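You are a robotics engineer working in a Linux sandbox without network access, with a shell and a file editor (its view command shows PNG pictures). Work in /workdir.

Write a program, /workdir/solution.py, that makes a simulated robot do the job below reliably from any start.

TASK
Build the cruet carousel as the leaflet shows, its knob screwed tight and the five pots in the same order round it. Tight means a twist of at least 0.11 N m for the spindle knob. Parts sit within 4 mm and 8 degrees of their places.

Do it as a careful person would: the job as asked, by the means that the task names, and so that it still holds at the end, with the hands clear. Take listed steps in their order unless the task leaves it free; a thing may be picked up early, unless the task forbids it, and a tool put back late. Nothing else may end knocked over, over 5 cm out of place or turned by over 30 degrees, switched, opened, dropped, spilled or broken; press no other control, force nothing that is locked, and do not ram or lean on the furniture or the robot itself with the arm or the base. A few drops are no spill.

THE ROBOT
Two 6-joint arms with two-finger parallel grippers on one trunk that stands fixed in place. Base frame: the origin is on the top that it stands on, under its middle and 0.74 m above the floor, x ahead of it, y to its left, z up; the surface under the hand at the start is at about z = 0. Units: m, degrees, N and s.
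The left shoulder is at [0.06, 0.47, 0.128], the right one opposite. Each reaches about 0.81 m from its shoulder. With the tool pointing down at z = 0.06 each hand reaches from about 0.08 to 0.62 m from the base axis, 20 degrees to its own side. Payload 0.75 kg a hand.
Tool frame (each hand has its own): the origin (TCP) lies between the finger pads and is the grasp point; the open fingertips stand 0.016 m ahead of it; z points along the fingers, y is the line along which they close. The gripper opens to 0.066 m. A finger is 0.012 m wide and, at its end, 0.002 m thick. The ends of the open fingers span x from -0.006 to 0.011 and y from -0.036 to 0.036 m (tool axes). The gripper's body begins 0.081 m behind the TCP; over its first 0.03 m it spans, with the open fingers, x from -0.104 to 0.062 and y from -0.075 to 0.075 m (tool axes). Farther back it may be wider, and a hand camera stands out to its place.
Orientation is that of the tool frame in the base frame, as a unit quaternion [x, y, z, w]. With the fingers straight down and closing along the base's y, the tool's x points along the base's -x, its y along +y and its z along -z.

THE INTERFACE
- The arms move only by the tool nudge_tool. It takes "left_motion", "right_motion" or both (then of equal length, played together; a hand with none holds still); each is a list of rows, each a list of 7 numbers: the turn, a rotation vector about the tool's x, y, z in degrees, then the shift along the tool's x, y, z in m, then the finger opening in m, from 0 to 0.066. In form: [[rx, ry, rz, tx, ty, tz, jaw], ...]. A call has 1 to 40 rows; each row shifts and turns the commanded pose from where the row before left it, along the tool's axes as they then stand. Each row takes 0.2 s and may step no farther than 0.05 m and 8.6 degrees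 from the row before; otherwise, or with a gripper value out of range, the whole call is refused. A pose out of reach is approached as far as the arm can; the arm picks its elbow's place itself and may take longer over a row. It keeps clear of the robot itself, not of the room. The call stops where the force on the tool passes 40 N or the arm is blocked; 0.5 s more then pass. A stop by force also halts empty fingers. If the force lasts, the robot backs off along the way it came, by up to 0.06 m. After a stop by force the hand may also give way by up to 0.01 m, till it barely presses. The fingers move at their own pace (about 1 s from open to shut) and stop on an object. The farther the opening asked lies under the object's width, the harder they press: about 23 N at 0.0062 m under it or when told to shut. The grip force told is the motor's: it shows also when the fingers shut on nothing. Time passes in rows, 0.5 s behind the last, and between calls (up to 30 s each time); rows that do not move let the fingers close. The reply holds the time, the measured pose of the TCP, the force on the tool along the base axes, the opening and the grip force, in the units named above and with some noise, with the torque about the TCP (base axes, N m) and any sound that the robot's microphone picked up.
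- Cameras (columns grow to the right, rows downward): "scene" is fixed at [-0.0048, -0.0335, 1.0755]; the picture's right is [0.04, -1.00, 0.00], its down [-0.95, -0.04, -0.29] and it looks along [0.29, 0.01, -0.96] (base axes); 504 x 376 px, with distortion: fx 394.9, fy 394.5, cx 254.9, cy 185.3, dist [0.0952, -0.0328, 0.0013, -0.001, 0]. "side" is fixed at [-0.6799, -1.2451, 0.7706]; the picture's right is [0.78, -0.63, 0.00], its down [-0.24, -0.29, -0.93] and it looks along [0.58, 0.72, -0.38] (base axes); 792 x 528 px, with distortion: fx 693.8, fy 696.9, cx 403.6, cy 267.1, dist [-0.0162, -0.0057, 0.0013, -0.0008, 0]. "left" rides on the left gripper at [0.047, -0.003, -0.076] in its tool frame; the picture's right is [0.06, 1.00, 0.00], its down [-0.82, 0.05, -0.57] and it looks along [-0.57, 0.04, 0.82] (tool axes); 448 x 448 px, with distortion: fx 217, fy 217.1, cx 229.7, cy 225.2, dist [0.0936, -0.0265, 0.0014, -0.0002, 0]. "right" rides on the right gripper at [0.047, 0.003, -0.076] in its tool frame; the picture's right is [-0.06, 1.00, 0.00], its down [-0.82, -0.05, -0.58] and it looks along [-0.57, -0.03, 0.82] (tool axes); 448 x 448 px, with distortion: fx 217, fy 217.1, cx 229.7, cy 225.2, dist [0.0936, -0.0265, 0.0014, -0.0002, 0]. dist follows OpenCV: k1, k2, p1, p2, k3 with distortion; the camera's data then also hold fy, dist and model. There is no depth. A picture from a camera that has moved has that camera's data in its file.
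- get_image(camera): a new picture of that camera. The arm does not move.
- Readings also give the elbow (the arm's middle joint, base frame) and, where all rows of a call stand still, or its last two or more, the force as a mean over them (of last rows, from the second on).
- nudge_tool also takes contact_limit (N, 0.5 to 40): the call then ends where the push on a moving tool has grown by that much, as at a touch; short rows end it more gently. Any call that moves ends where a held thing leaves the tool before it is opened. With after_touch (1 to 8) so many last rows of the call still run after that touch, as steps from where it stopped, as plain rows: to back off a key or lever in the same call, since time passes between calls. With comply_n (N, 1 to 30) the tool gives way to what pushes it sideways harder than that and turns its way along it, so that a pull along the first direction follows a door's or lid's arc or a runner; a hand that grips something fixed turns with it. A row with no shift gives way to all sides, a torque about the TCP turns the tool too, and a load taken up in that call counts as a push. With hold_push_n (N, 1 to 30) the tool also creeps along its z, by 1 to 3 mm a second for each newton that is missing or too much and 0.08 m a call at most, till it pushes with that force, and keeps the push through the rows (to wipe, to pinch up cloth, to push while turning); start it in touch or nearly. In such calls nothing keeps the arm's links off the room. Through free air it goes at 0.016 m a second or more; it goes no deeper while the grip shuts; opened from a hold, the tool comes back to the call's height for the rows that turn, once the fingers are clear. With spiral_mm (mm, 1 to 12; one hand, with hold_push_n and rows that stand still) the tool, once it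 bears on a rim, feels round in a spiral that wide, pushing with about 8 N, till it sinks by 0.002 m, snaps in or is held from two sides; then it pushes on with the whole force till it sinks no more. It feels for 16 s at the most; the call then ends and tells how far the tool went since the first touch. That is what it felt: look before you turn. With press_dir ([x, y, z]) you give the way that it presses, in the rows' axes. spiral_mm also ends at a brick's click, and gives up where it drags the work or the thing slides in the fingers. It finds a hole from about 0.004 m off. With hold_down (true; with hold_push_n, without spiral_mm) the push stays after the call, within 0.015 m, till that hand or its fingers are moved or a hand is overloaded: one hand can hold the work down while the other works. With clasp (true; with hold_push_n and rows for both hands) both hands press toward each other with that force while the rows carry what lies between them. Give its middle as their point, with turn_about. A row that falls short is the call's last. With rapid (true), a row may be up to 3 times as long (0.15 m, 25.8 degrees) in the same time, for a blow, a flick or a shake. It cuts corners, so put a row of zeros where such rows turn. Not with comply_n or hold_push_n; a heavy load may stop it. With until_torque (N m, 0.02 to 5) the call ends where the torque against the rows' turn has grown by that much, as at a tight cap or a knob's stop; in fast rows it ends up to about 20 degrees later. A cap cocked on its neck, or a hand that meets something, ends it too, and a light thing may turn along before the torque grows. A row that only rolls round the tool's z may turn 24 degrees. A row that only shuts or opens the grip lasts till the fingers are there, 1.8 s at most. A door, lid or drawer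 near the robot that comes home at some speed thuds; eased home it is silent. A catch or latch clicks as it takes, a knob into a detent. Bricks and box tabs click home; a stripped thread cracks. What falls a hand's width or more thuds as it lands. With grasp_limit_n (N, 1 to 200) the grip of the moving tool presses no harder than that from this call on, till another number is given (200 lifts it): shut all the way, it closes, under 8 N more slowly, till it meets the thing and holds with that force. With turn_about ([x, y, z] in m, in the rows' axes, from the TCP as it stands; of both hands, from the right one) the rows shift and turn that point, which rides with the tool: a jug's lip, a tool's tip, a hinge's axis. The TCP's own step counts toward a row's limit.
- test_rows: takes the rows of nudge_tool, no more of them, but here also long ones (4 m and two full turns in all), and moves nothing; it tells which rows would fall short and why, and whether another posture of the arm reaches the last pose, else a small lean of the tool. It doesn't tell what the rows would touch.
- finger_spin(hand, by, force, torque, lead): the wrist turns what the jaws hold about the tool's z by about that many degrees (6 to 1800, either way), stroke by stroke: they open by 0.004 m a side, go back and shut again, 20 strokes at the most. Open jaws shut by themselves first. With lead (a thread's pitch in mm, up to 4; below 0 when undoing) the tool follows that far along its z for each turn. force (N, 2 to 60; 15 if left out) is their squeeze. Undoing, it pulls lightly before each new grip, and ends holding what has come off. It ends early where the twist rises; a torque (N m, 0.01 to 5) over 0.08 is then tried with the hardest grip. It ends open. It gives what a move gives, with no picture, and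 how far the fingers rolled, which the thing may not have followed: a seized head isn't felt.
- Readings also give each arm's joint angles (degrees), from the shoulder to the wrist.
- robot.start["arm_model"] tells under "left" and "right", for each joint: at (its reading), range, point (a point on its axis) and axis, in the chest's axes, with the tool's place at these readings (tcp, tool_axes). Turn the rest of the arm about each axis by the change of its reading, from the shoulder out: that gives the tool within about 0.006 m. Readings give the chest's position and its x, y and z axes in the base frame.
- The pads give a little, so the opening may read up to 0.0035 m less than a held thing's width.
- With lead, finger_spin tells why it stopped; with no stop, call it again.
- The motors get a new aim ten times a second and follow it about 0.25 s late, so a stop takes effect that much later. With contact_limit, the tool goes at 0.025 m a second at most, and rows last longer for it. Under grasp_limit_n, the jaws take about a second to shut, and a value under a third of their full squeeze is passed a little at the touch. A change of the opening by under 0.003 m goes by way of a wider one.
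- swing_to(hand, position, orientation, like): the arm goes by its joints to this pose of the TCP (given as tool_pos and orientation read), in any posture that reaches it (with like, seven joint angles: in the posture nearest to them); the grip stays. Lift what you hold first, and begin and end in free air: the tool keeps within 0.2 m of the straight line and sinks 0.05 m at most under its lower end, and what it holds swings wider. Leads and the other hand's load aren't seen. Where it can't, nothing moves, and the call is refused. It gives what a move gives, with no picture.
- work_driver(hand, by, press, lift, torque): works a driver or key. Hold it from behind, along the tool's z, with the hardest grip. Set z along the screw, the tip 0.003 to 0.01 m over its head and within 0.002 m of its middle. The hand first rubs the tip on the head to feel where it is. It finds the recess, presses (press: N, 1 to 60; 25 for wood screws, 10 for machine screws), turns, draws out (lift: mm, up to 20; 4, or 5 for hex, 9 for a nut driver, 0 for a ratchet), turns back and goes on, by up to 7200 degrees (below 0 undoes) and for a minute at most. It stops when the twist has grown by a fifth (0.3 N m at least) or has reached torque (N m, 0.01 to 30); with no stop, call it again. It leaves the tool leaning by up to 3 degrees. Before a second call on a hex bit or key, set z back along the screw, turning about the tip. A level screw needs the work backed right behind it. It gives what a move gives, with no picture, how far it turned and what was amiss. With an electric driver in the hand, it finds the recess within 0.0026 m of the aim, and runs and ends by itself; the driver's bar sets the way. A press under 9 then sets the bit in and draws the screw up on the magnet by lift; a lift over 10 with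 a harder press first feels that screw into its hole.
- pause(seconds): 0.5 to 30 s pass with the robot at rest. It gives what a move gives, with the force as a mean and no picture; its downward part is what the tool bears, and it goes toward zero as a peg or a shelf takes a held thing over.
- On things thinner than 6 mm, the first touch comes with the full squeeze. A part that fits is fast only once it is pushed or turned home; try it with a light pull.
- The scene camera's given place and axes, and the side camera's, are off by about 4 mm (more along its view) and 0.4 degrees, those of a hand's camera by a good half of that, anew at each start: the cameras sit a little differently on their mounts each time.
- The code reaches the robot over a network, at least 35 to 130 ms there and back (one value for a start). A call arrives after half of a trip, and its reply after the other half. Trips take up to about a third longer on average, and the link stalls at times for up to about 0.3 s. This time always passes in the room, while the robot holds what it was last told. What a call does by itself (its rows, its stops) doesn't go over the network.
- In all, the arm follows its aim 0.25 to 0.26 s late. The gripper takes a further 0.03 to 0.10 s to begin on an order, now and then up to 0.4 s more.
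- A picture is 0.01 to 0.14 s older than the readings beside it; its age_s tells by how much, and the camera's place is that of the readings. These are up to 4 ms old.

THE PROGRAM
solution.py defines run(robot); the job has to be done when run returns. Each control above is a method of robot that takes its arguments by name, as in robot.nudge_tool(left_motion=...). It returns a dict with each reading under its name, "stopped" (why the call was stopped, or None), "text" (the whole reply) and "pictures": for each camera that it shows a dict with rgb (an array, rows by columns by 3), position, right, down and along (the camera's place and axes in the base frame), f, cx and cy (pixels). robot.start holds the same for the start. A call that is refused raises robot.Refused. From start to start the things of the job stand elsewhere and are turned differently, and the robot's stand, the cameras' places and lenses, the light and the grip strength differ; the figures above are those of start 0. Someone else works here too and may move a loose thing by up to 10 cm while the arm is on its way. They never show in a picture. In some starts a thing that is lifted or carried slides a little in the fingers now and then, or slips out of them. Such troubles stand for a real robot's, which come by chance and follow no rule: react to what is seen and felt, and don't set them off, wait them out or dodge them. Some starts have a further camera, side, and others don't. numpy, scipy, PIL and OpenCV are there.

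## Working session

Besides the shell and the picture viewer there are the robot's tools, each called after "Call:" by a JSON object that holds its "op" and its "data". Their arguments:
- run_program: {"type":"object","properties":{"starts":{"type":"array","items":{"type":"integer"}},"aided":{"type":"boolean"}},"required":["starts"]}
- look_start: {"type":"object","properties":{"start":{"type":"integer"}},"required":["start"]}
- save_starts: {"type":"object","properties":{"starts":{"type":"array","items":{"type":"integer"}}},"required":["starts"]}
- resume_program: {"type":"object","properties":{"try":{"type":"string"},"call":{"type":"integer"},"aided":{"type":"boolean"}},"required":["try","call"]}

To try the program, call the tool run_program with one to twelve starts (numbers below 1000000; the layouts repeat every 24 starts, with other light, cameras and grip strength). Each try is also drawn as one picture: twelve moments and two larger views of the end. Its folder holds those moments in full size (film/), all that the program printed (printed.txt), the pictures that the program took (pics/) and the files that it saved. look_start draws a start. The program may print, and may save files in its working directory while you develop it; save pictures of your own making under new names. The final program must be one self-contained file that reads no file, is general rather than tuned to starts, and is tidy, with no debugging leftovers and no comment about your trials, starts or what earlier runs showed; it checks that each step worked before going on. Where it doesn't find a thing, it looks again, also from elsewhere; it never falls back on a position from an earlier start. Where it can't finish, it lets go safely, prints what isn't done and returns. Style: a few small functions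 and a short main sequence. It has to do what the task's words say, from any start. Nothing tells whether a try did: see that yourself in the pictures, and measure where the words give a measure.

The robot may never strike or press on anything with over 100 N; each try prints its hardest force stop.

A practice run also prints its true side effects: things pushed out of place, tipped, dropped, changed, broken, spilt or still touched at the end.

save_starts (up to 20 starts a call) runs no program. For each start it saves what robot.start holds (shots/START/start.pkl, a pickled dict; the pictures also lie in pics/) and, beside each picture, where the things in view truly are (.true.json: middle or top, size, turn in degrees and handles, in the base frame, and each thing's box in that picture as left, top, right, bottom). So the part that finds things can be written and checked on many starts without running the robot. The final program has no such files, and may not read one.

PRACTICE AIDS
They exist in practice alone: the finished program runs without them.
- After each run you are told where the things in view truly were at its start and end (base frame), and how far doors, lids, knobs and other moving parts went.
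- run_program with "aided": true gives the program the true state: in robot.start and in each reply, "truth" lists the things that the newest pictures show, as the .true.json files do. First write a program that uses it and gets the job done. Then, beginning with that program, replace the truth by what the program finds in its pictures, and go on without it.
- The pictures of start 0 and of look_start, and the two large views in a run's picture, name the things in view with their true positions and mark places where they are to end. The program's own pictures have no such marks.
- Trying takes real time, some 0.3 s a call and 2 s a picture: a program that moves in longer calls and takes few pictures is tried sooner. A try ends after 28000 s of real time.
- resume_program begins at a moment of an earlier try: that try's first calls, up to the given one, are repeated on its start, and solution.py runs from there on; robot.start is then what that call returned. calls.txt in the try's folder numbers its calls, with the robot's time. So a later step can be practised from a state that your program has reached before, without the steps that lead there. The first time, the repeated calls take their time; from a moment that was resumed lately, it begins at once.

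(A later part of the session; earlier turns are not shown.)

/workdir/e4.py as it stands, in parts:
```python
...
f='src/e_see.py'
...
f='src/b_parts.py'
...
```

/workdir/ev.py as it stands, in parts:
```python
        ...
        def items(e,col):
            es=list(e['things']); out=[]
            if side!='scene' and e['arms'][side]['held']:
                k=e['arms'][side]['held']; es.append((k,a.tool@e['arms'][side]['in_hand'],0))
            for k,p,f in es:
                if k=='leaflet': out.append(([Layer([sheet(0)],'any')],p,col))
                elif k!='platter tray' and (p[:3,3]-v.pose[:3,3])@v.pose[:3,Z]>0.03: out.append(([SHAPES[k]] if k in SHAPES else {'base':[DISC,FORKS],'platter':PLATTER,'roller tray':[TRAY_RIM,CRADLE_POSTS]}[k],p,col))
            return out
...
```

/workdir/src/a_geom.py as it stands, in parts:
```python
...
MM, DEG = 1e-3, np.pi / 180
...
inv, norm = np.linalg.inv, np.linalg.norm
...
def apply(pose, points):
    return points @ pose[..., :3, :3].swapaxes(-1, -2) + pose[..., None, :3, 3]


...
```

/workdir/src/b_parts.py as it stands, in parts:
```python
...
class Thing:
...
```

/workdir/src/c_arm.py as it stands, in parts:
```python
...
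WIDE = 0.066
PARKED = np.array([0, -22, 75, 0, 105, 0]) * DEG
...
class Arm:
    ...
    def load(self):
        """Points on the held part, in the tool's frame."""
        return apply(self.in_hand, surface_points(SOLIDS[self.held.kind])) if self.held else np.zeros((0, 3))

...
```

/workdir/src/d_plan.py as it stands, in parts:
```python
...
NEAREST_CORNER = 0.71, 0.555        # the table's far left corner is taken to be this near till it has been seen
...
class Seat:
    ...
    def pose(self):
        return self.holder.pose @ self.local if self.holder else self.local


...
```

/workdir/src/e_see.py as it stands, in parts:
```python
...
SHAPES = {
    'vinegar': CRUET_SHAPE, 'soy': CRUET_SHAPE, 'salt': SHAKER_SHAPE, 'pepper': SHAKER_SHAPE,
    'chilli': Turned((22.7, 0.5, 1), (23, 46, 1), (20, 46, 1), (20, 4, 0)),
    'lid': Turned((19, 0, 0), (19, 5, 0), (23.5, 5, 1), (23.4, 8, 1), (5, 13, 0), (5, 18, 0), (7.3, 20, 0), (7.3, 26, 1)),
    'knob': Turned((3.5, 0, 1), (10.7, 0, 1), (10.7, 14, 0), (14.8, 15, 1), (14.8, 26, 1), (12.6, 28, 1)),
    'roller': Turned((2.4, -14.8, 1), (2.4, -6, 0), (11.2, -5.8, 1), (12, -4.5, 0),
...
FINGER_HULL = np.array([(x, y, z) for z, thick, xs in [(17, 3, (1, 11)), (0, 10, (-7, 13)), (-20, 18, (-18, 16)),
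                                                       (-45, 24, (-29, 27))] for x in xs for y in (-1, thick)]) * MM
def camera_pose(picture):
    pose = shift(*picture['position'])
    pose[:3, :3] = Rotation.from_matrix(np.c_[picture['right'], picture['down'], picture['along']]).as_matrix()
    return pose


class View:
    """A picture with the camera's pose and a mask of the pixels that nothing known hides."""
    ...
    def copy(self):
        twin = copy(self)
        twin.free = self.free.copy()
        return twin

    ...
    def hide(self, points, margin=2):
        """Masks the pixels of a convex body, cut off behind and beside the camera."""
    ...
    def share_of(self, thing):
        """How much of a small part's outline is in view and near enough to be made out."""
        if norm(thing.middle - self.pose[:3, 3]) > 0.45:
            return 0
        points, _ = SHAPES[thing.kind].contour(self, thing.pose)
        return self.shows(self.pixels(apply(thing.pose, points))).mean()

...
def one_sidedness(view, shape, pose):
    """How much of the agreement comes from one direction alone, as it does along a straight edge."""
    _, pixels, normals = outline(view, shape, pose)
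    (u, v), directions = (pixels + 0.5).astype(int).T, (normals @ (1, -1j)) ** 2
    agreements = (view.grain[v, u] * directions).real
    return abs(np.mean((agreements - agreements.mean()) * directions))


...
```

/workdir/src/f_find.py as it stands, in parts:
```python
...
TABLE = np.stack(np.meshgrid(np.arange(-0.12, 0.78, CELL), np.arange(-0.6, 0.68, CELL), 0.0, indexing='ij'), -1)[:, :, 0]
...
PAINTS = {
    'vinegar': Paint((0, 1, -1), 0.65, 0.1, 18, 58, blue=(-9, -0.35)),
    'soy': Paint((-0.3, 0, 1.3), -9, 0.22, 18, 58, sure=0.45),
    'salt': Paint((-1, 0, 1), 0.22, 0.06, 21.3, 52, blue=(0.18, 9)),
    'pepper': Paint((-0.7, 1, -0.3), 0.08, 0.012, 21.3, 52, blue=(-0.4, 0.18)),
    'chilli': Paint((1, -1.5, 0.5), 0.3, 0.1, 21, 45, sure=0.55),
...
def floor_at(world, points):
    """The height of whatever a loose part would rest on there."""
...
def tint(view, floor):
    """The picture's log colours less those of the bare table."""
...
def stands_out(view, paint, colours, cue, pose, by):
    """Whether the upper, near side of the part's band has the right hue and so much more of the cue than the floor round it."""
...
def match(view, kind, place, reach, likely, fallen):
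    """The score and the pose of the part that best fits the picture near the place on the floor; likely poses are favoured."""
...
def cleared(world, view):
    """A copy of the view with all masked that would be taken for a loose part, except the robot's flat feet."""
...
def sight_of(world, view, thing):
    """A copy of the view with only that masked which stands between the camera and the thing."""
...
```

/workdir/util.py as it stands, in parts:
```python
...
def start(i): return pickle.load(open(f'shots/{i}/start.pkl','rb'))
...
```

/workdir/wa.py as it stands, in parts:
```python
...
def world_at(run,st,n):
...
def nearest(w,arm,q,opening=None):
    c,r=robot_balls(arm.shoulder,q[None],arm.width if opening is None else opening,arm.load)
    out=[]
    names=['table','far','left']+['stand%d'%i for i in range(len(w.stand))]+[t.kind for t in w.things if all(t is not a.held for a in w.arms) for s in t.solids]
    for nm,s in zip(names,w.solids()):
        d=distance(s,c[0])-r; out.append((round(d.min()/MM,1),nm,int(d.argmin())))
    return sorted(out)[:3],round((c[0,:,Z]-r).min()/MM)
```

Call:
{"op": "run_program", "data": {"starts": [270,284,265,268,271,272,273,275,276,277,278,283]}}

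```text
start 270: the program ran to its end; ended at 1381 s after 811 calls; force stops 0; side effects: none; picture: runs/038_start270/film.png
truly, at the start (base frame, m): cruet stand base middle [0.288, -0.025, 0.051], turned -87.0 degrees; roller middle [0.343, 0.456, 0.012], turned 38.0 degrees; roller middle [0.101, 0.027, 0.012], turned -71.0 degrees; roller middle [0.455, 0.086, 0.012], turned -131.0 degrees; roller middle [0.413, 0.435, 0.012], turned -176.0 degrees; roller middle [0.177, 0.195, 0.017], turned 112.0 degrees; roller middle [0.028, 0.196, 0.012], turned 43.0 degrees; cruet platter middle [0.361, -0.325, 0.028], turned -90.0 degrees; soy cruet middle [0.661, 0.257, 0.043], turned -174.0 degrees; vinegar cruet middle [0.391, 0.329, 0.048], turned 8.0 degrees; salt shaker middle [0.537, 0.278, 0.032], turned -5.0 degrees; pepper shaker middle [0.249, 0.292, 0.037], turned -136.0 degrees; chilli pot middle [0.428, 0.16, 0.028], turned 118.0 degrees; chilli pot lid middle [0.091, -0.265, 0.014], turned 26.0 degrees; spindle knob middle [0.203, -0.366, 0.019], turned -17.0 degrees; roller tray middle [0.321, 0.245, 0.013], turned -90.0 degrees
truly, at the end (base frame, m): cruet stand base middle [0.288, -0.025, 0.051], turned -87.0 degrees; roller middle [0.292, -0.099, 0.032], turned 93.0 degrees; roller middle [0.225, -0.067, 0.032], turned 33.0 degrees; roller middle [0.222, 0.008, 0.032], turned -27.0 degrees; roller middle [0.354, -0.058, 0.032], turned 153.0 degrees; roller middle [0.349, 0.015, 0.032], turned -147.0 degrees; cruet platter middle [0.288, -0.026, 0.067], turned -49.0 degrees; soy cruet middle [0.661, 0.257, 0.043], turned -174.0 degrees; vinegar cruet middle [0.391, 0.329, 0.048], turned 8.0 degrees; salt shaker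 middle [0.537, 0.278, 0.032], turned -5.0 degrees; pepper shaker middle [0.249, 0.292, 0.037], turned -136.0 degrees; chilli pot middle [0.428, 0.16, 0.028], turned 118.0 degrees; chilli pot lid middle [0.091, -0.265, 0.014], turned 26.0 degrees; spindle knob middle [0.279, -0.056, 0.067], turned -23.0 degrees; platter tray middle [0.321, -0.325, 0.006], turned -90.0 degrees
Giving up: no loose knob was found. Not done: knob, vinegar, soy, pepper, salt, chilli, lid.

start 284: the program ran to its end; ended at 1005 s after 618 calls; force stops 0; side effects: none; picture: runs/038_start284/film.png
truly, at the start (base frame, m): cruet stand base middle [0.227, 0.005, 0.051], turned 173.0 degrees; roller middle [0.35, 0.498, 0.012], turned 35.0 degrees; roller middle [0.326, 0.298, 0.017], turned 128.0 degrees; roller middle [0.262, 0.242, 0.017], turned -152.0 degrees; roller middle [0.472, 0.315, 0.017], turned -4.0 degrees; roller middle [0.046, 0.238, 0.012], turned -129.0 degrees; roller middle [0.327, 0.38, 0.017], turned 130.0 degrees; cruet platter middle [0.361, -0.275, 0.028], turned -90.0 degrees; soy cruet middle [0.205, 0.504, 0.043], turned -169.0 degrees; vinegar cruet middle [0.509, 0.409, 0.043], turned 134.0 degrees; salt shaker middle [0.4, 0.306, 0.037], turned -27.0 degrees; pepper shaker middle [0.606, 0.29, 0.032], turned 156.0 degrees; chilli pot middle [0.424, 0.076, 0.023], turned 154.0 degrees; chilli pot lid middle [0.194, -0.368, 0.019], turned 30.0 degrees; spindle knob middle [0.025, -0.209, 0.014], turned -45.0 degrees; platter tray middle [0.321, -0.275, 0.006], turned -90.0 degrees
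truly, at the end (base frame, m): cruet stand base middle [0.228, 0.008, 0.051], turned 173.0 degrees; roller middle [0.272, 0.068, 0.032], turned 53.0 degrees; roller middle [0.155, 0.016, 0.032], turned 173.0 degrees; roller middle [0.198, 0.076, 0.032], turned -67.0 degrees; roller middle [0.257, -0.061, 0.032], turned -67.0 degrees; roller middle [0.183, -0.052, 0.032], turned -127.0 degrees; roller middle [0.301, -0.001, 0.032], turned 173.0 degrees; cruet platter middle [0.228, 0.007, 0.067], turned -43.0 degrees; soy cruet middle [0.205, 0.504, 0.043], turned -169.0 degrees; vinegar cruet middle [0.295, -0.024, 0.093], turned 103.0 degrees; salt shaker middle [0.401, 0.303, 0.037], turned -26.0 degrees; pepper shaker middle [0.606, 0.29, 0.032], turned 156.0 degrees; chilli pot middle [0.424, 0.076, 0.023], turned 154.0 degrees; chilli pot lid middle [0.194, -0.368, 0.019], turned 30.0 degrees; spindle knob middle [0.228, 0.008, 0.105], turned -84.0 degrees
Giving up: the soy is not where it was. Not done: soy, pepper, salt, chilli, lid.

start 265: the program ran to its end; ended at 812 s after 410 calls; force stops 0; side effects: none; picture: runs/038_start265/film.png
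truly, at the start (base frame, m): cruet stand base middle [0.304, -0.045, 0.051], turned -94.0 degrees; roller middle [0.31, 0.267, 0.017], turned -105.0 degrees; roller middle [0.444, 0.041, 0.012], turned 160.0 degrees; roller middle [0.378, 0.36, 0.017], turned 100.0 degrees; roller middle [0.154, 0.073, 0.012], turned 102.0 degrees; roller middle [0.246, 0.169, 0.017], turned -123.0 degrees; roller middle [0.099, 0.16, 0.012], turned -133.0 degrees; cruet platter middle [0.352, -0.359, 0.028], turned -88.0 degrees; soy cruet middle [0.347, 0.199, 0.048], turned -174.0 degrees; vinegar cruet middle [0.599, 0.262, 0.043], turned 69.0 degrees; salt shaker middle [0.526, 0.205, 0.032], turned -93.0 degrees; pepper shaker middle [0.232, 0.465, 0.032], turned -96.0 degrees; chilli pot middle [0.369, 0.291, 0.028], turned -16.0 degrees; chilli pot lid middle [0.185, -0.355, 0.019], turned 116.0 degrees; spindle knob middle [0.104, 0.01, 0.014], turned -49.0 degrees; platter tray middle [0.312, -0.361, 0.006], turned -88.0 degrees
truly, at the end (base frame, m): cruet stand base middle [0.305, -0.045, 0.051], turned -96.0 degrees; roller middle [0.245, -0.002, 0.032], turned 144.0 degrees; roller middle [0.238, -0.075, 0.032], turned -155.0 degrees; roller middle [0.312, 0.029, 0.032], turned -95.0 degrees; roller middle [0.365, -0.088, 0.032], turned -36.0 degrees; roller middle [0.297, -0.119, 0.032], turned -96.0 degrees; cruet platter middle [0.304, -0.045, 0.067], turned -52.0 degrees; soy cruet middle [0.284, -0.115, 0.093], turned 158.0 degrees; vinegar cruet middle [0.367, -0.085, 0.093], turned 56.0 degrees; salt shaker middle [0.231, -0.049, 0.082], turned 149.0 degrees; pepper shaker middle [0.279, 0.023, 0.082], turned -4.0 degrees; chilli pot middle [0.362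, 0.001, 0.073], turned 67.0 degrees; chilli pot lid middle [0.362, 0.002, 0.103], turned 25.0 degrees; spindle knob middle [0.305, -0.045, 0.105], turned -27.0 degrees; platter tray middle [0.312, -0.361, 0.006], turned -88.0 degrees
The carousel is built.

start 268: the program ran to its end; ended at 672 s after 356 calls; force stops 0; side effects: none; picture: runs/038_start268/film.png
truly, at the start (base frame, m): cruet stand base middle [0.367, 0.069, 0.051], turned -86.0 degrees; roller middle [0.32, 0.443, 0.017], turned -61.0 degrees; roller middle [0.216, 0.041, 0.012], turned 98.0 degrees; roller middle [0.099, 0.189, 0.012], turned -126.0 degrees; roller middle [0.333, 0.378, 0.017], turned 26.0 degrees; roller middle [0.192, 0.1, 0.012], turned 151.0 degrees; roller middle [0.361, 0.281, 0.017], turned 11.0 degrees; cruet platter middle [0.361, -0.225, 0.028], turned -90.0 degrees; soy cruet middle [0.405, 0.36, 0.048], turned -92.0 degrees; vinegar cruet middle [0.247, 0.325, 0.048], turned -11.0 degrees; salt shaker middle [0.581, 0.326, 0.032], turned 84.0 degrees; pepper shaker middle [0.313, 0.534, 0.032], turned 10.0 degrees; chilli pot middle [0.115, 0.015, 0.023], turned 109.0 degrees; chilli pot lid middle [0.045, -0.208, 0.014], turned 32.0 degrees; spindle knob middle [0.196, 0.168, 0.014], turned 86.0 degrees; roller tray middle [0.321, 0.345, 0.013], turned -90.0 degrees
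truly, at the end (base frame, m): cruet stand base middle [0.367, 0.069, 0.051], turned -86.0 degrees; roller middle [0.301, 0.102, 0.032], turned 154.0 degrees; roller middle [0.371, -0.004, 0.032], turned -86.0 degrees; roller middle [0.428, 0.11, 0.032], turned 34.0 degrees; roller middle [0.433, 0.036, 0.032], turned 154.0 degrees; roller middle [0.306, 0.028, 0.032], turned -146.0 degrees; cruet platter middle [0.367, 0.07, 0.067], turned -85.0 degrees; soy cruet middle [0.395, 0.002, 0.093], turned -147.0 degrees; vinegar cruet middle [0.442, 0.077, 0.093], turned 12.0 degrees; salt shaker middle [0.312, 0.021, 0.082], turned -128.0 degrees; pepper shaker middle [0.303, 0.109, 0.082], turned 171.0 degrees; chilli pot middle [0.384, 0.142, 0.073], turned -112.0 degrees; chilli pot lid middle [0.384, 0.141, 0.103], turned -175.0 degrees; spindle knob middle [0.367, 0.069, 0.105], turned 101.0 degrees; roller tray middle [0.321, 0.345, 0.013], turned -90.0 degrees
The carousel is built.

start 271: the program ran to its end; ended at 703 s after 383 calls; force stops 0; side effects: none; picture: runs/038_start271/film.png
truly, at the start (base frame, m): cruet stand base middle [0.393, 0.051, 0.051], turned -88.0 degrees; roller middle [0.357, 0.328, 0.017], turned -180.0 degrees; roller middle [0.25, -0.001, 0.012], turned 6.0 degrees; roller middle [0.143, 0.088, 0.012], turned 118.0 degrees; roller middle [0.234, 0.52, 0.012], turned 28.0 degrees; roller middle [0.148, 0.266, 0.012], turned 7.0 degrees; roller middle [0.201, 0.118, 0.012], turned -68.0 degrees; cruet platter middle [0.411, -0.225, 0.028], turned -90.0 degrees; soy cruet middle [0.483, 0.413, 0.048], turned -19.0 degrees; vinegar cruet middle [0.56, 0.329, 0.043], turned -19.0 degrees; salt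 shaker middle [0.522, 0.563, 0.032], turned -40.0 degrees; pepper shaker middle [0.366, 0.403, 0.037], turned 41.0 degrees; chilli pot middle [0.417, 0.253, 0.028], turned 12.0 degrees; chilli pot lid middle [0.079, -0.217, 0.014], turned -153.0 degrees; spindle knob middle [0.179, 0.019, 0.014], turned 4.0 degrees; platter tray middle [0.371, -0.225, 0.006], turned -90.0 degrees
truly, at the end (base frame, m): cruet stand base middle [0.38, 0.061, 0.051], turned -95.0 degrees; roller middle [0.387, 0.134, 0.032], turned -95.0 degrees; roller middle [0.374, -0.012, 0.032], turned -95.0 degrees; roller middle [0.447, 0.092, 0.032], turned -155.0 degrees; roller middle [0.32, 0.105, 0.032], turned 145.0 degrees; roller middle [0.441, 0.019, 0.032], turned 145.0 degrees; roller middle [0.312, 0.03, 0.032], turned -155.0 degrees; cruet platter middle [0.38, 0.062, 0.067], turned -55.0 degrees; soy cruet middle [0.354, -0.008, 0.093], turned -101.0 degrees; vinegar cruet middle [0.439, 0.017, 0.093], turned -69.0 degrees; salt shaker middle [0.306, 0.063, 0.082], turned 104.0 degrees; pepper shaker middle [0.359, 0.134, 0.082], turned 149.0 degrees; chilli pot middle [0.44, 0.105, 0.073], turned 76.0 degrees; chilli pot lid middle [0.441, 0.104, 0.103], turned -48.0 degrees; spindle knob middle [0.38, 0.061, 0.105], turned 32.0 degrees; roller tray middle [0.371, 0.345, 0.013], turned -90.0 degrees
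The carousel is built.

start 272: the program ran to its end; ended at 716 s after 403 calls; force stops 0; side effects: none; picture: runs/038_start272/film.png
truly, at the start (base frame, m): cruet stand base middle [0.198, 0.007, 0.051], turned 82.0 degrees; roller middle [0.303, 0.23, 0.017], turned -78.0 degrees; roller middle [0.092, 0.156, 0.012], turned -94.0 degrees; roller middle [0.43, -0.059, 0.012], turned -10.0 degrees; roller middle [0.077, 0.213, 0.012], turned -125.0 degrees; roller middle [0.254, 0.477, 0.012], turned 41.0 degrees; roller middle [0.191, 0.273, 0.017], turned -169.0 degrees; cruet platter middle [0.361, -0.275, 0.028], turned -90.0 degrees; soy cruet middle [0.25, 0.408, 0.048], turned 78.0 degrees; vinegar cruet middle [0.392, 0.086, 0.043], turned 132.0 degrees; salt shaker middle [0.364, 0.371, 0.037], turned 38.0 degrees; pepper shaker middle [0.541, 0.308, 0.032], turned -30.0 degrees; chilli pot middle [0.369, 0.202, 0.028], turned -104.0 degrees; chilli pot lid middle [0.081, -0.325, 0.014], turned 82.0 degrees; spindle knob middle [0.184, -0.273, 0.019], turned 6.0 degrees; cruet carousel leaflet middle [0.601, 0.006, 0.133], turned -88.0 degrees
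truly, at the end (base frame, m): cruet stand base middle [0.198, 0.009, 0.051], turned 82.0 degrees; roller middle [0.13, -0.017, 0.032], turned 22.0 degrees; roller middle [0.187, -0.064, 0.032], turned -99.0 degrees; roller middle [0.209, 0.084, 0.032], turned 82.0 degrees; roller middle [0.256, -0.037, 0.032], turned -38.0 degrees; roller middle [0.266, 0.036, 0.032], turned -158.0 degrees; cruet platter middle [0.198, 0.01, 0.067], turned -28.0 degrees; soy cruet middle [0.209, -0.062, 0.093], turned -2.0 degrees; vinegar cruet middle [0.27, -0.001, 0.093], turned 149.0 degrees; salt shaker middle [0.131, -0.022, 0.082], turned -117.0 degrees; pepper shaker middle [0.147, 0.064, 0.082], turned 139.0 degrees; chilli pot middle [0.232, 0.075, 0.073], turned 20.0 degrees; chilli pot lid middle [0.233, 0.075, 0.103], turned -86.0 degrees; spindle knob middle [0.198, 0.009, 0.105], turned 78.0 degrees
The carousel is built.

start 273: the program ran to its end; ended at 6 s after 4 calls; force stops 0; side effects: none; picture: runs/038_start273/film.png
truly, at the start (base frame, m): cruet stand base middle [0.238, 0.033, 0.051], turned 92.0 degrees; roller middle [0.534, 0.384, 0.012], turned -103.0 degrees; roller middle [0.377, 0.312, 0.017], turned -103.0 degrees; roller middle [0.269, 0.49, 0.012], turned 6.0 degrees; roller middle [0.226, 0.351, 0.017], turned -63.0 degrees; roller middle [0.028, 0.181, 0.012], turned 140.0 degrees; roller middle [0.366, 0.189, 0.017], turned -48.0 degrees; cruet platter middle [0.361, -0.275, 0.028], turned -90.0 degrees; soy cruet middle [0.325, 0.381, 0.048], turned 137.0 degrees; vinegar cruet middle [0.38, 0.489, 0.043], turned -16.0 degrees; salt shaker middle [0.431, 0.389, 0.037], turned 4.0 degrees; pepper shaker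 middle [0.583, 0.279, 0.032], turned -39.0 degrees; chilli pot middle [0.391, -0.031, 0.023], turned -56.0 degrees; chilli pot lid middle [0.046, -0.185, 0.014], turned 5.0 degrees; spindle knob middle [0.263, -0.113, 0.014], turned 30.0 degrees; platter tray middle [0.321, -0.275, 0.006], turned -90.0 degrees
truly, at the end (base frame, m): cruet stand base middle [0.238, 0.033, 0.051], turned 92.0 degrees; roller middle [0.534, 0.384, 0.012], turned -103.0 degrees; roller middle [0.377, 0.312, 0.017], turned -103.0 degrees; roller middle [0.269, 0.49, 0.012], turned 6.0 degrees; roller middle [0.226, 0.351, 0.017], turned -63.0 degrees; roller middle [0.028, 0.181, 0.012], turned 140.0 degrees; roller middle [0.366, 0.189, 0.017], turned -48.0 degrees; cruet platter middle [0.361, -0.275, 0.028], turned -90.0 degrees; soy cruet middle [0.325, 0.381, 0.048], turned 137.0 degrees; vinegar cruet middle [0.38, 0.489, 0.043], turned -16.0 degrees; salt shaker middle [0.431, 0.389, 0.037], turned 4.0 degrees; pepper shaker middle [0.583, 0.279, 0.032], turned -39.0 degrees; chilli pot middle [0.391, -0.031, 0.023], turned -56.0 degrees; chilli pot lid middle [0.046, -0.185, 0.014], turned 5.0 degrees; spindle knob middle [0.263, -0.113, 0.014], turned 30.0 degrees
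Giving up: no free way for the left arm. Not done: roller, platter, knob, vinegar, soy, pepper, salt, chilli, lid.

start 275: the program ran to its end; ended at 1105 s after 550 calls; force stops 0; side effects: none; picture: runs/038_start275/film.png
truly, at the start (base frame, m): cruet stand base middle [0.329, 0.019, 0.051], turned -9.0 degrees; roller middle [0.203, 0.416, 0.017], turned -118.0 degrees; roller middle [0.541, 0.355, 0.012], turned -66.0 degrees; roller middle [0.432, 0.323, 0.017], turned -170.0 degrees; roller middle [0.533, 0.275, 0.012], turned 61.0 degrees; roller middle [0.079, 0.327, 0.012], turned 118.0 degrees; roller middle [0.113, 0.278, 0.012], turned 175.0 degrees; cruet platter middle [0.361, -0.275, 0.028], turned -90.0 degrees; soy cruet middle [0.458, 0.46, 0.043], turned 143.0 degrees; vinegar cruet middle [0.263, 0.339, 0.048], turned -16.0 degrees; salt shaker middle [0.426, 0.374, 0.037], turned 2.0 degrees; pepper shaker middle [0.35, 0.384, 0.037], turned 52.0 degrees; chilli pot middle [0.339, 0.213, 0.028], turned -142.0 degrees; chilli pot lid middle [0.134, -0.286, 0.016], turned 123.0 degrees; spindle knob middle [0.104, -0.041, 0.014], turned 145.0 degrees; platter tray middle [0.321, -0.275, 0.006], turned -90.0 degrees
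truly, at the end (base frame, m): cruet stand base middle [0.33, 0.017, 0.051], turned -10.0 degrees; roller middle [0.258, 0.031, 0.032], turned -10.0 degrees; roller middle [0.306, 0.087, 0.032], turned 110.0 degrees; roller middle [0.355, -0.053, 0.032], turned -70.0 degrees; roller middle [0.403, 0.004, 0.032], turned -11.0 degrees; roller middle [0.379, 0.074, 0.032], turned -130.0 degrees; roller middle [0.282, -0.04, 0.032], turned 50.0 degrees; cruet platter middle [0.33, 0.017, 0.067], turned -45.0 degrees; soy cruet middle [0.318, -0.055, 0.093], turned 66.0 degrees; vinegar cruet middle [0.398, -0.017, 0.093], turned 4.0 degrees; salt shaker middle [0.258, 0.006, 0.082], turned -161.0 degrees; pepper shaker middle [0.297, 0.083, 0.082], turned 146.0 degrees; chilli pot middle [0.383, 0.069, 0.073], turned -55.0 degrees; chilli pot lid middle [0.142, -0.288, 0.02], turned -82.0 degrees; spindle knob middle [0.33, 0.017, 0.105], turned 154.0 degrees
Giving up: no grip on the lid is free. Not done: lid.

start 276: the program ran to its end; ended at 814 s after 446 calls; force stops 0; side effects: none; picture: runs/038_start276/film.png
truly, at the start (base frame, m): cruet stand base middle [0.354, 0.037, 0.051], turned -89.0 degrees; roller middle [0.574, 0.52, 0.012], turned 103.0 degrees; roller middle [0.344, 0.461, 0.017], turned -113.0 degrees; roller middle [0.364, 0.232, 0.017], turned -179.0 degrees; roller middle [0.41, 0.301, 0.017], turned -133.0 degrees; roller middle [0.081, 0.202, 0.012], turned 3.0 degrees; roller middle [0.461, 0.185, 0.012], turned 105.0 degrees; cruet platter middle [0.411, -0.225, 0.028], turned -90.0 degrees; soy cruet middle [0.644, 0.458, 0.043], turned -53.0 degrees; vinegar cruet middle [0.605, 0.379, 0.043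], turned 111.0 degrees; salt shaker middle [0.487, 0.302, 0.037], turned -95.0 degrees; pepper shaker middle [0.329, 0.382, 0.037], turned -34.0 degrees; chilli pot middle [0.153, 0.177, 0.023], turned -62.0 degrees; chilli pot lid middle [0.062, -0.226, 0.014], turned -101.0 degrees; spindle knob middle [0.138, -0.133, 0.014], turned 43.0 degrees; roller tray middle [0.371, 0.345, 0.013], turned -90.0 degrees
truly, at the end (base frame, m): cruet stand base middle [0.349, 0.043, 0.051], turned -90.0 degrees; roller middle [0.285, 0.08, 0.032], turned -30.0 degrees; roller middle [0.349, -0.032, 0.032], turned 90.0 degrees; roller middle [0.413, 0.006, 0.032], turned 149.0 degrees; roller middle [0.285, 0.007, 0.032], turned -151.0 degrees; roller middle [0.413, 0.079, 0.032], turned 30.0 degrees; cruet platter middle [0.349, 0.042, 0.067], turned -45.0 degrees; soy cruet middle [0.338, -0.031, 0.093], turned -112.0 degrees; vinegar cruet middle [0.416, 0.01, 0.093], turned 79.0 degrees; salt shaker middle [0.277, 0.031, 0.082], turned 97.0 degrees; pepper shaker middle [0.316, 0.108, 0.082], turned 112.0 degrees; chilli pot middle [0.401, 0.094, 0.073], turned 60.0 degrees; chilli pot lid middle [0.4, 0.094, 0.103], turned -74.0 degrees; spindle knob middle [0.349, 0.043, 0.105], turned 75.0 degrees; roller tray middle [0.371, 0.345, 0.013], turned -90.0 degrees
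The carousel is built.

start 277: the program ran to its end; ended at 672 s after 369 calls; force stops 0; side effects: none; picture: runs/038_start277/film.png
truly, at the start (base frame, m): cruet stand base middle [0.35, 0.015, 0.051], turned -103.0 degrees; roller middle [0.345, 0.508, 0.012], turned 47.0 degrees; roller middle [0.087, 0.039, 0.012], turned 78.0 degrees; roller middle [0.24, 0.38, 0.017], turned -171.0 degrees; roller middle [0.46, 0.469, 0.012], turned -68.0 degrees; roller middle [0.391, 0.188, 0.017], turned 44.0 degrees; roller middle [0.122, 0.211, 0.012], turned -76.0 degrees; cruet platter middle [0.334, -0.301, 0.028], turned 106.0 degrees; soy cruet middle [0.555, 0.449, 0.043], turned -141.0 degrees; vinegar cruet middle [0.329, 0.204, 0.048], turned 101.0 degrees; salt shaker middle [0.079, 0.12, 0.032], turned -21.0 degrees; pepper shaker middle [0.311, 0.37, 0.037], turned 145.0 degrees; chilli pot middle [0.362, 0.289, 0.028], turned 142.0 degrees; chilli pot lid middle [0.097, -0.135, 0.014], turned 13.0 degrees; spindle knob middle [0.119, -0.052, 0.014], turned 163.0 degrees; platter tray middle [0.321, -0.275, 0.006], turned -90.0 degrees
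truly, at the end (base frame, m): cruet stand base middle [0.371, 0.016, 0.051], turned -118.0 degrees; roller middle [0.332, 0.079, 0.032], turned -58.0 degrees; roller middle [0.41, -0.046, 0.032], turned -58.0 degrees; roller middle [0.298, 0.014, 0.032], turned 3.0 degrees; roller middle [0.336, -0.049, 0.032], turned -118.0 degrees; roller middle [0.406, 0.081, 0.032], turned 62.0 degrees; cruet platter middle [0.371, 0.016, 0.067], turned 118.0 degrees; soy cruet middle [0.383, -0.056, 0.093], turned 174.0 degrees; vinegar cruet middle [0.444, 0.007, 0.093], turned 110.0 degrees; salt shaker middle [0.307, -0.019, 0.082], turned -102.0 degrees; pepper shaker middle [0.318, 0.067, 0.082], turned -29.0 degrees; chilli pot middle [0.404, 0.082, 0.073], turned -109.0 degrees; chilli pot lid middle [0.403, 0.082, 0.103], turned 160.0 degrees; spindle knob middle [0.371, 0.016, 0.105], turned -168.0 degrees
The carousel is built.

start 278: the program ran to its end; ended at 843 s after 412 calls; force stops 0; side effects: none; picture: runs/038_start278/film.png
truly, at the start (base frame, m): cruet stand base middle [0.308, 0.01, 0.051], turned -90.0 degrees; roller middle [0.296, 0.121, 0.012], turned -135.0 degrees; roller middle [0.109, 0.131, 0.012], turned -71.0 degrees; roller middle [0.27, 0.335, 0.017], turned 155.0 degrees; roller middle [0.51, 0.468, 0.012], turned -120.0 degrees; roller middle [0.337, 0.174, 0.017], turned -71.0 degrees; roller middle [0.121, 0.012, 0.012], turned 160.0 degrees; cruet platter middle [0.361, -0.275, 0.028], turned -90.0 degrees; soy cruet middle [0.207, 0.362, 0.048], turned 17.0 degrees; vinegar cruet middle [0.556, 0.336, 0.043], turned -84.0 degrees; salt shaker middle [0.121, 0.209, 0.032], turned 31.0 degrees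; pepper shaker middle [0.383, 0.384, 0.037], turned -174.0 degrees; chilli pot middle [0.225, 0.276, 0.028], turned -26.0 degrees; chilli pot lid middle [0.102, -0.296, 0.014], turned -38.0 degrees; spindle knob middle [0.091, -0.188, 0.014], turned 118.0 degrees; cruet carousel leaflet middle [0.602, -0.009, 0.133], turned -94.0 degrees
truly, at the end (base frame, m): cruet stand base middle [0.303, 0.013, 0.051], turned -93.0 degrees; roller middle [0.3, -0.06, 0.032], turned -92.0 degrees; roller middle [0.239, -0.021, 0.032], turned -153.0 degrees; roller middle [0.306, 0.087, 0.032], turned -93.0 degrees; roller middle [0.369, 0.047, 0.032], turned -152.0 degrees; roller middle [0.366, -0.027, 0.032], turned 147.0 degrees; cruet platter middle [0.303, 0.013, 0.067], turned -53.0 degrees; soy cruet middle [0.281, -0.06, 0.093], turned -135.0 degrees; vinegar cruet middle [0.363, -0.03, 0.093], turned -115.0 degrees; salt shaker middle [0.23, 0.012, 0.082], turned -87.0 degrees; pepper shaker middle [0.28, 0.083, 0.082], turned -83.0 degrees; chilli pot middle [0.363, 0.056, 0.073], turned 117.0 degrees; chilli pot lid middle [0.363, 0.056, 0.103], turned -157.0 degrees; spindle knob middle [0.303, 0.013, 0.105], turned 90.0 degrees
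The carousel is built.

start 283: the program ran to its end; ended at 718 s after 393 calls; force stops 0; side effects: none; picture: runs/038_start283/film.png
truly, at the start (base frame, m): cruet stand base middle [0.353, 0.052, 0.051], turned -100.0 degrees; roller middle [0.029, 0.211, 0.012], turned -11.0 degrees; roller middle [0.203, 0.179, 0.012], turned -150.0 degrees; roller middle [0.414, 0.341, 0.017], turned 174.0 degrees; roller middle [0.336, 0.227, 0.017], turned -148.0 degrees; roller middle [0.184, -0.02, 0.012], turned -82.0 degrees; roller middle [0.077, 0.06, 0.012], turned -42.0 degrees; cruet platter middle [0.361, -0.225, 0.028], turned -90.0 degrees; soy cruet middle [0.436, 0.429, 0.048], turned -90.0 degrees; vinegar cruet middle [0.55, 0.3, 0.043], turned 31.0 degrees; salt shaker middle [0.482, 0.552, 0.032], turned -142.0 degrees; pepper shaker middle [0.335, 0.429, 0.037], turned -46.0 degrees; chilli pot middle [0.247, 0.376, 0.028], turned 132.0 degrees; chilli pot lid middle [0.056, -0.234, 0.014], turned 163.0 degrees; spindle knob middle [0.19, -0.325, 0.019], turned 120.0 degrees; platter tray middle [0.321, -0.225, 0.006], turned -90.0 degrees
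truly, at the end (base frame, m): cruet stand base middle [0.352, 0.049, 0.051], turned -102.0 degrees; roller middle [0.367, 0.121, 0.032], turned 79.0 degrees; roller middle [0.282, 0.025, 0.032], turned 18.0 degrees; roller middle [0.297, 0.098, 0.032], turned 139.0 degrees; roller middle [0.407, -0.001, 0.032], turned 137.0 degrees; roller middle [0.422, 0.072, 0.032], turned 18.0 degrees; cruet platter middle [0.352, 0.049, 0.067], turned -80.0 degrees; soy cruet middle [0.387, -0.016, 0.093], turned -156.0 degrees; vinegar cruet middle [0.424, 0.063, 0.093], turned 141.0 degrees; salt shaker middle [0.301, -0.004, 0.082], turned 57.0 degrees; pepper shaker middle [0.285, 0.08, 0.082], turned 123.0 degrees; chilli pot middle [0.362, 0.121, 0.073], turned -127.0 degrees; chilli pot lid middle [0.361, 0.121, 0.103], turned 73.0 degrees; spindle knob middle [0.352, 0.049, 0.105], turned 35.0 degrees; roller tray middle [0.321, 0.345, 0.013], turned -90.0 degrees
The carousel is built.
```

Call:
{"op": "save_starts", "data": {"starts": [273]}}

```text
shots/273: start.pkl, pics/000_scene.true.json, pics/000_right.true.json, pics/000_left.true.json, pics/000_side.true.json
```

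```bash
cd /workdir; cat runs/038_start273/calls.txt runs/038_start273/printed.txt; python - <<'EOF'
import pickle
s=pickle.load(open('shots/273/start.pkl','rb'))
print({k:v for k,v in s.items() if 'joint' in k or 'tool_pos' in k})
EOF
python - <<'EOF'
import glob,cv2,numpy as np
def pics(st): return sorted(glob.glob('runs/038_start%d/pics/*.png'%st),key=lambda f:int(f.split('/')[-1].split('_')[0]))
def tile(f,sz=380):
    im=cv2.resize(cv2.imread(f),(sz,sz)); cv2.putText(im,f[14:17]+' '+f.split('/')[-1][:-4],(4,16),0,0.55,(0,255,255),1); return im
fs=pics(284)[-8:]+pics(275)[-4:]
cv2.imwrite('v/c.png',np.vstack([np.hstack([tile(f) for f in fs[i:i+4]]) for i in (0,4,8)]))
for st in (270,284,275): print(st,len(pics(st)),' '.join(f.split('/')[-1][:-4].replace('_left','L').replace('_right','R') for f in pics(st)[(40 if st==270 else -60):][:70]))
EOF
```

```text
1 1.6 s swing_to
2 3.2 s nudge_tool
3 3.9 s swing_to
4 5.9 s nudge_tool
Giving up: no free way for the left arm. Not done: roller, platter, knob, vinegar, soy, pepper, salt, chilli, lid.
{'left_tool_pos': [0.3362, 0.4967, 0.3222], 'left_joint angles': [-5.5, -12.6, 0.0, 85.5, 0.0, 107.6, -5.6], 'right_tool_pos': [0.3955, -0.4699, 0.2044], 'right_joint angles': [0.1, -3.8, 0.0, 99.1, -0.1, 85.5, 0.1]}
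270 360 114L 117L 123L 131L 134L 137L 142L 152R 154R 160R 166R 170L 172L 178L 186L 189L 191L 196L 204L 207R 209R 211R 214R 219R 229R 231R 233R 239R 245R 247R 249R 251R 253R 255R 258R 260R 263L 265L 267L 269L 271L 273L 276L 278L 280L 282L 284L 286L 288L 290L 292L 295L 297L 299L 301L 304R 306R 308R 310R 312R 314R 317R 319R 321R 323R 325R 327R 329R 331R 333R
284 234 543L 545L 547L 549L 552L 554L 556L 558L 560L 562L 564L 566L 569R 571R 573R 575R 577R 579R 581R 583R 585R 587R 589R 592R 594R 596R 598R 600R 602R 605L 607L 609L 611L 613L 615L 617L 619L 621L 623L 625L 627L 629L 631L 633L 636L 638L 640L 643R 645R 647R 649R 651R 653R 655R 658L 660L 662L 664L 666L 668L
275 176 429L 431L 436L 442L 444L 446L 452L 459L 462R 464R 466R 472R 475R 481R 483R 485R 487R 494R 496R 499R 501R 503R 505R 508R 510R 512R 515R 517R 520R 522R 524R 526R 528R 530R 532R 534R 536R 540R 542R 544R 546R 548R 550R 552R 554R 556R 559R 561R 566R 568R 570R 572R 577R 581R 584R 590R 592R 594R 596R 601R
```

View /workdir/v/c.png

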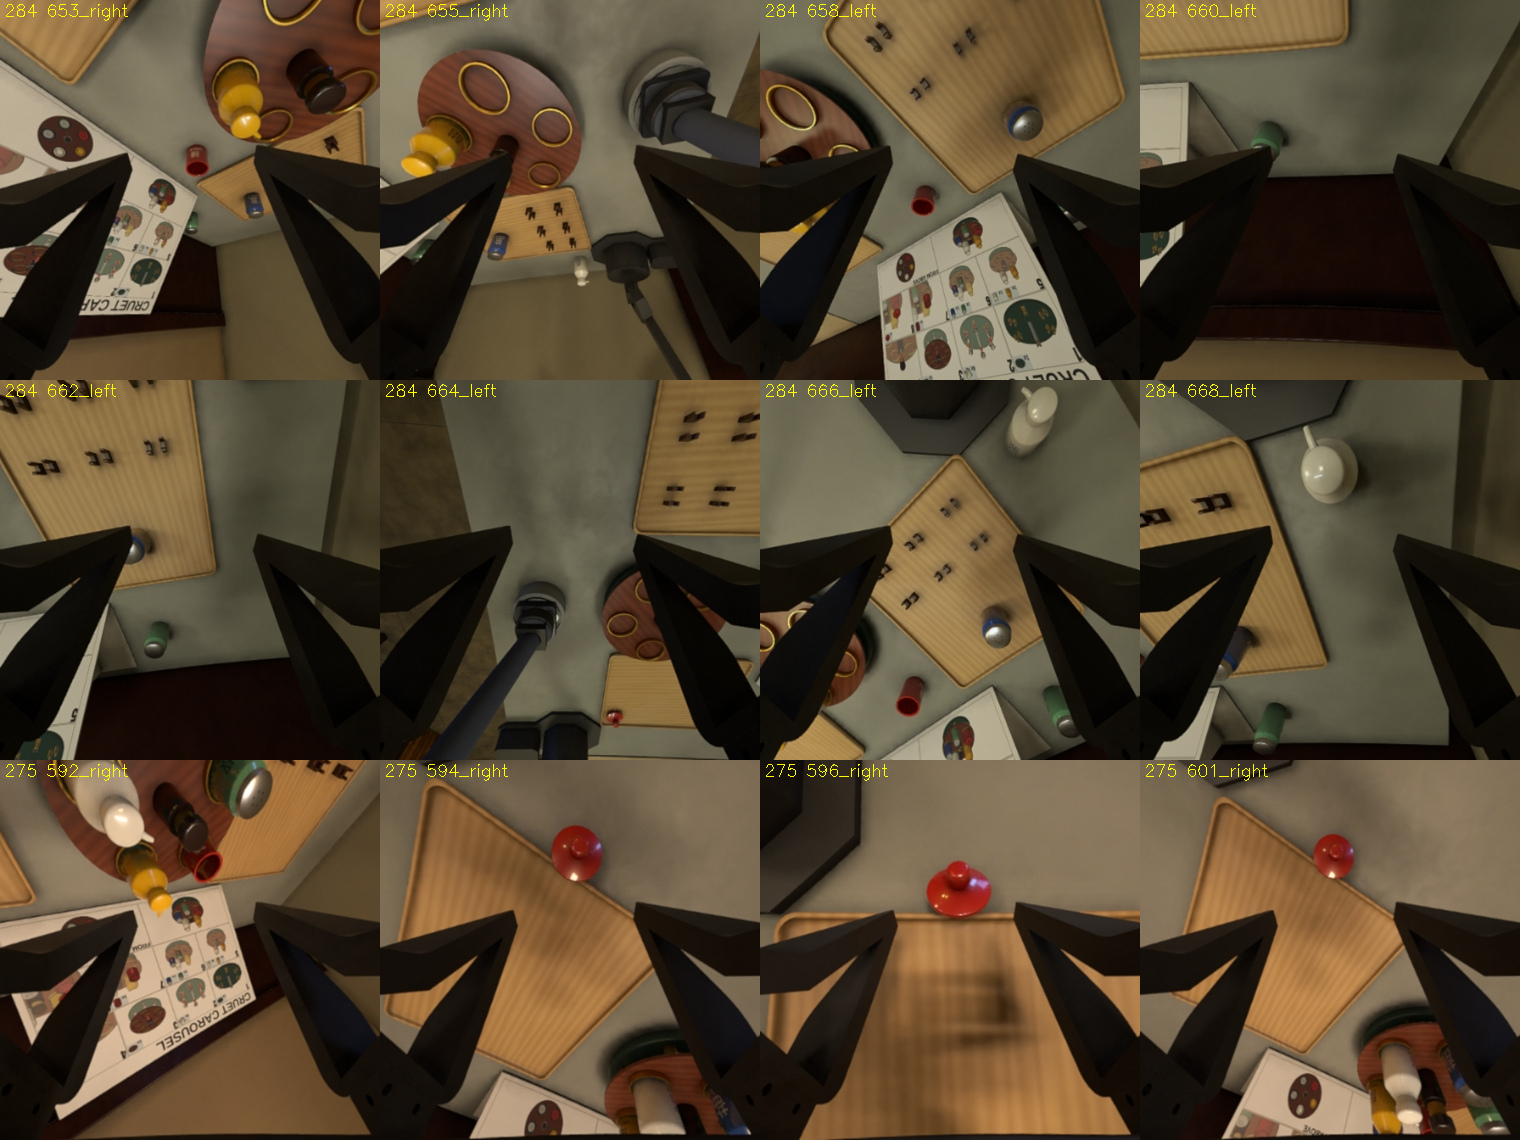

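```bash
cd /workdir && cat > t93.py <<'EOF'
from wa import *
import json,cv2
def load(f,errors=np.zeros(17)):
    p=json.load(open(f+'.json')); p['rgb']=cv2.imread(f+'.png')[...,::-1].copy(); return View(p,camera_pose(p))
def back(v,u,vv,z):
    d=v.pose[:3,:3]@np.array([(u-v.picture['cx'])/v.picture['f'],(vv-v.picture['cy'])/v.picture['f'],1]); return v.pose[:3,3]+d*(z-v.pose[2,3])/d[2]
if __name__=='__main__':
    w=world_at(37,'260',378); arm=w.arms[0]
    fs=sorted(glob.glob('runs/038_start284/pics/*_left.json'),key=lambda f:int(f.split('/')[-1].split('_')[0]))
    fs=[f[:-5] for f in fs if norm(np.array(json.load(open(f))['position'])-(0.2,0.5,0.2))<0.09]; print([f.split('/')[-1] for f in fs])
    for f in fs[:2]+fs[-2:]:
        v=load(f); tool=v.pose@inv(arm.mount)
        for side in (1,-1): v.hide(apply(tool,(FINGER_HULL+(0,0.033,0))*(1,side,1)),2)
        floor=floor_at(w,TABLE); col=tint(cleared(w,v),floor)
        for kind in ('soy','pepper','salt','chilli','lid'):
            paint=PAINTS[kind]; cue=np.maximum(col@np.float32(paint.weights),paint.least)
            sc,p=match(v,kind,np.array([0.205,0.504,0]),0.04,None,False)
            print(f[-8:],kind,'%.2f'%sc,p[:3,3],'tilt %.0f'%(np.arccos(p[2,2])/DEG),'1s %.2f'%one_sidedness(v,SHAPES[kind],p),stands_out(v,paint,col,cue,p,0.4),stands_out(v,paint,col,cue,p,-2),v.pose[:3,3], sight_of(w,v,Thing(kind,p)).share_of(Thing(kind,p)))
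    w.things=[]; w.corner=np.array(NEAREST_CORNER)
    for a in w.arms: a.errors=0*a.errors; a.width=a.jaw=WIDE
    for q0 in (5.5,3,1,0): print(q0,nearest(w,arm,np.r_[q0*DEG,PARKED[1:]],WIDE))
EOF
timeout 60 python t93.py; python - <<'EOF'
import cv2,numpy as np
fs=['runs/038_start270/pics/%d_right.png'%n for n in (233,239,245,247)]+['runs/038_start275/pics/%d_right.png'%n for n in (466,472,475,481)]
cv2.imwrite('v/c.png',np.vstack([np.hstack([cv2.imread(f)[20:300,84:364].repeat(4,0).repeat(4,1)[::3,::3] for f in fs[i:i+4]]) for i in (0,4)]))
EOF
```

```text
['377_left', '391_left', '395_left', '399_left', '403_left', '407_left', '453_left', '457_left', '461_left', '465_left', '469_left', '519_left', '523_left', '527_left', '531_left', '535_left', '539_left', '543_left', '547_left', '552_left', '556_left', '609_left', '613_left', '617_left', '621_left', '625_left', '629_left', '668_left']
377_left soy 0.55 [ 0.2   0.52 -0.  ] tilt 0 1s 0.06 False True [0.21 0.52 0.22] 1.0
377_left pepper 0.45 [0.2  0.52 0.  ] tilt 0 1s 0.10 False True [0.21 0.52 0.22] 1.0
377_left salt 0.45 [0.2  0.52 0.  ] tilt 0 1s 0.10 False False [0.21 0.52 0.22] 1.0
377_left chilli 0.50 [0.2  0.52 0.  ] tilt 0 1s 0.07 False True [0.21 0.52 0.22] 1.0
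377_left lid 0.31 [ 0.2   0.51 -0.  ] tilt 0 1s 0.26 False True [0.21 0.52 0.22] 1.0
391_left soy 0.57 [0.2  0.52 0.  ] tilt 0 1s 0.06 False True [0.21 0.52 0.22] 1.0
391_left pepper 0.45 [0.2  0.52 0.  ] tilt 0 1s 0.03 False True [0.21 0.52 0.22] 1.0
391_left salt 0.45 [0.2  0.52 0.  ] tilt 0 1s 0.03 False False [0.21 0.52 0.22] 1.0
391_left chilli 0.48 [0.2  0.52 0.  ] tilt 0 1s 0.08 False True [0.21 0.52 0.22] 1.0
391_left lid 0.40 [ 0.2   0.52 -0.  ] tilt 0 1s 0.25 False True [0.21 0.52 0.22] 1.0
629_left soy 0.55 [ 0.2   0.52 -0.  ] tilt 0 1s 0.08 False True [0.21 0.52 0.22] 1.0
629_left pepper 0.43 [0.2  0.52 0.  ] tilt 0 1s 0.06 False True [0.21 0.52 0.22] 1.0
629_left salt 0.43 [0.2  0.52 0.  ] tilt 0 1s 0.06 False False [0.21 0.52 0.22] 1.0
629_left chilli 0.46 [0.2  0.52 0.  ] tilt 0 1s 0.08 False True [0.21 0.52 0.22] 1.0
629_left lid 0.33 [ 0.2   0.51 -0.  ] tilt 0 1s 0.22 False True [0.21 0.52 0.22] 1.0
668_left soy 0.54 [ 0.2   0.52 -0.  ] tilt 0 1s 0.07 False True [0.21 0.52 0.22] 1.0
668_left pepper 0.42 [0.2  0.52 0.  ] tilt 0 1s 0.12 False True [0.21 0.52 0.22] 1.0
668_left salt 0.42 [0.2  0.52 0.  ] tilt 0 1s 0.12 False False [0.21 0.52 0.22] 1.0
668_left chilli 0.49 [0.2  0.52 0.  ] tilt 0 1s 0.06 False True [0.21 0.52 0.22] 1.0
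668_left lid 0.32 [ 0.2   0.52 -0.  ] tilt 0 1s 0.06 False True [0.21 0.52 0.22] 1.0
5.5 ([(np.float64(-4.7), 'left', 73), (np.float64(60.9), 'stand0', 3), (np.float64(80.6), 'stand5', 0)], 246)
3 ([(np.float64(5.6), 'left', 73), (np.float64(58.5), 'stand0', 3), (np.float64(80.6), 'stand5', 0)], 246)
1 ([(np.float64(13.8), 'left', 73), (np.float64(56.8), 'stand0', 3), (np.float64(80.6), 'stand5', 0)], 246)
0 ([(np.float64(18.0), 'left', 73), (np.float64(56.1), 'stand0', 3), (np.float64(80.6), 'stand5', 0)], 246)
```

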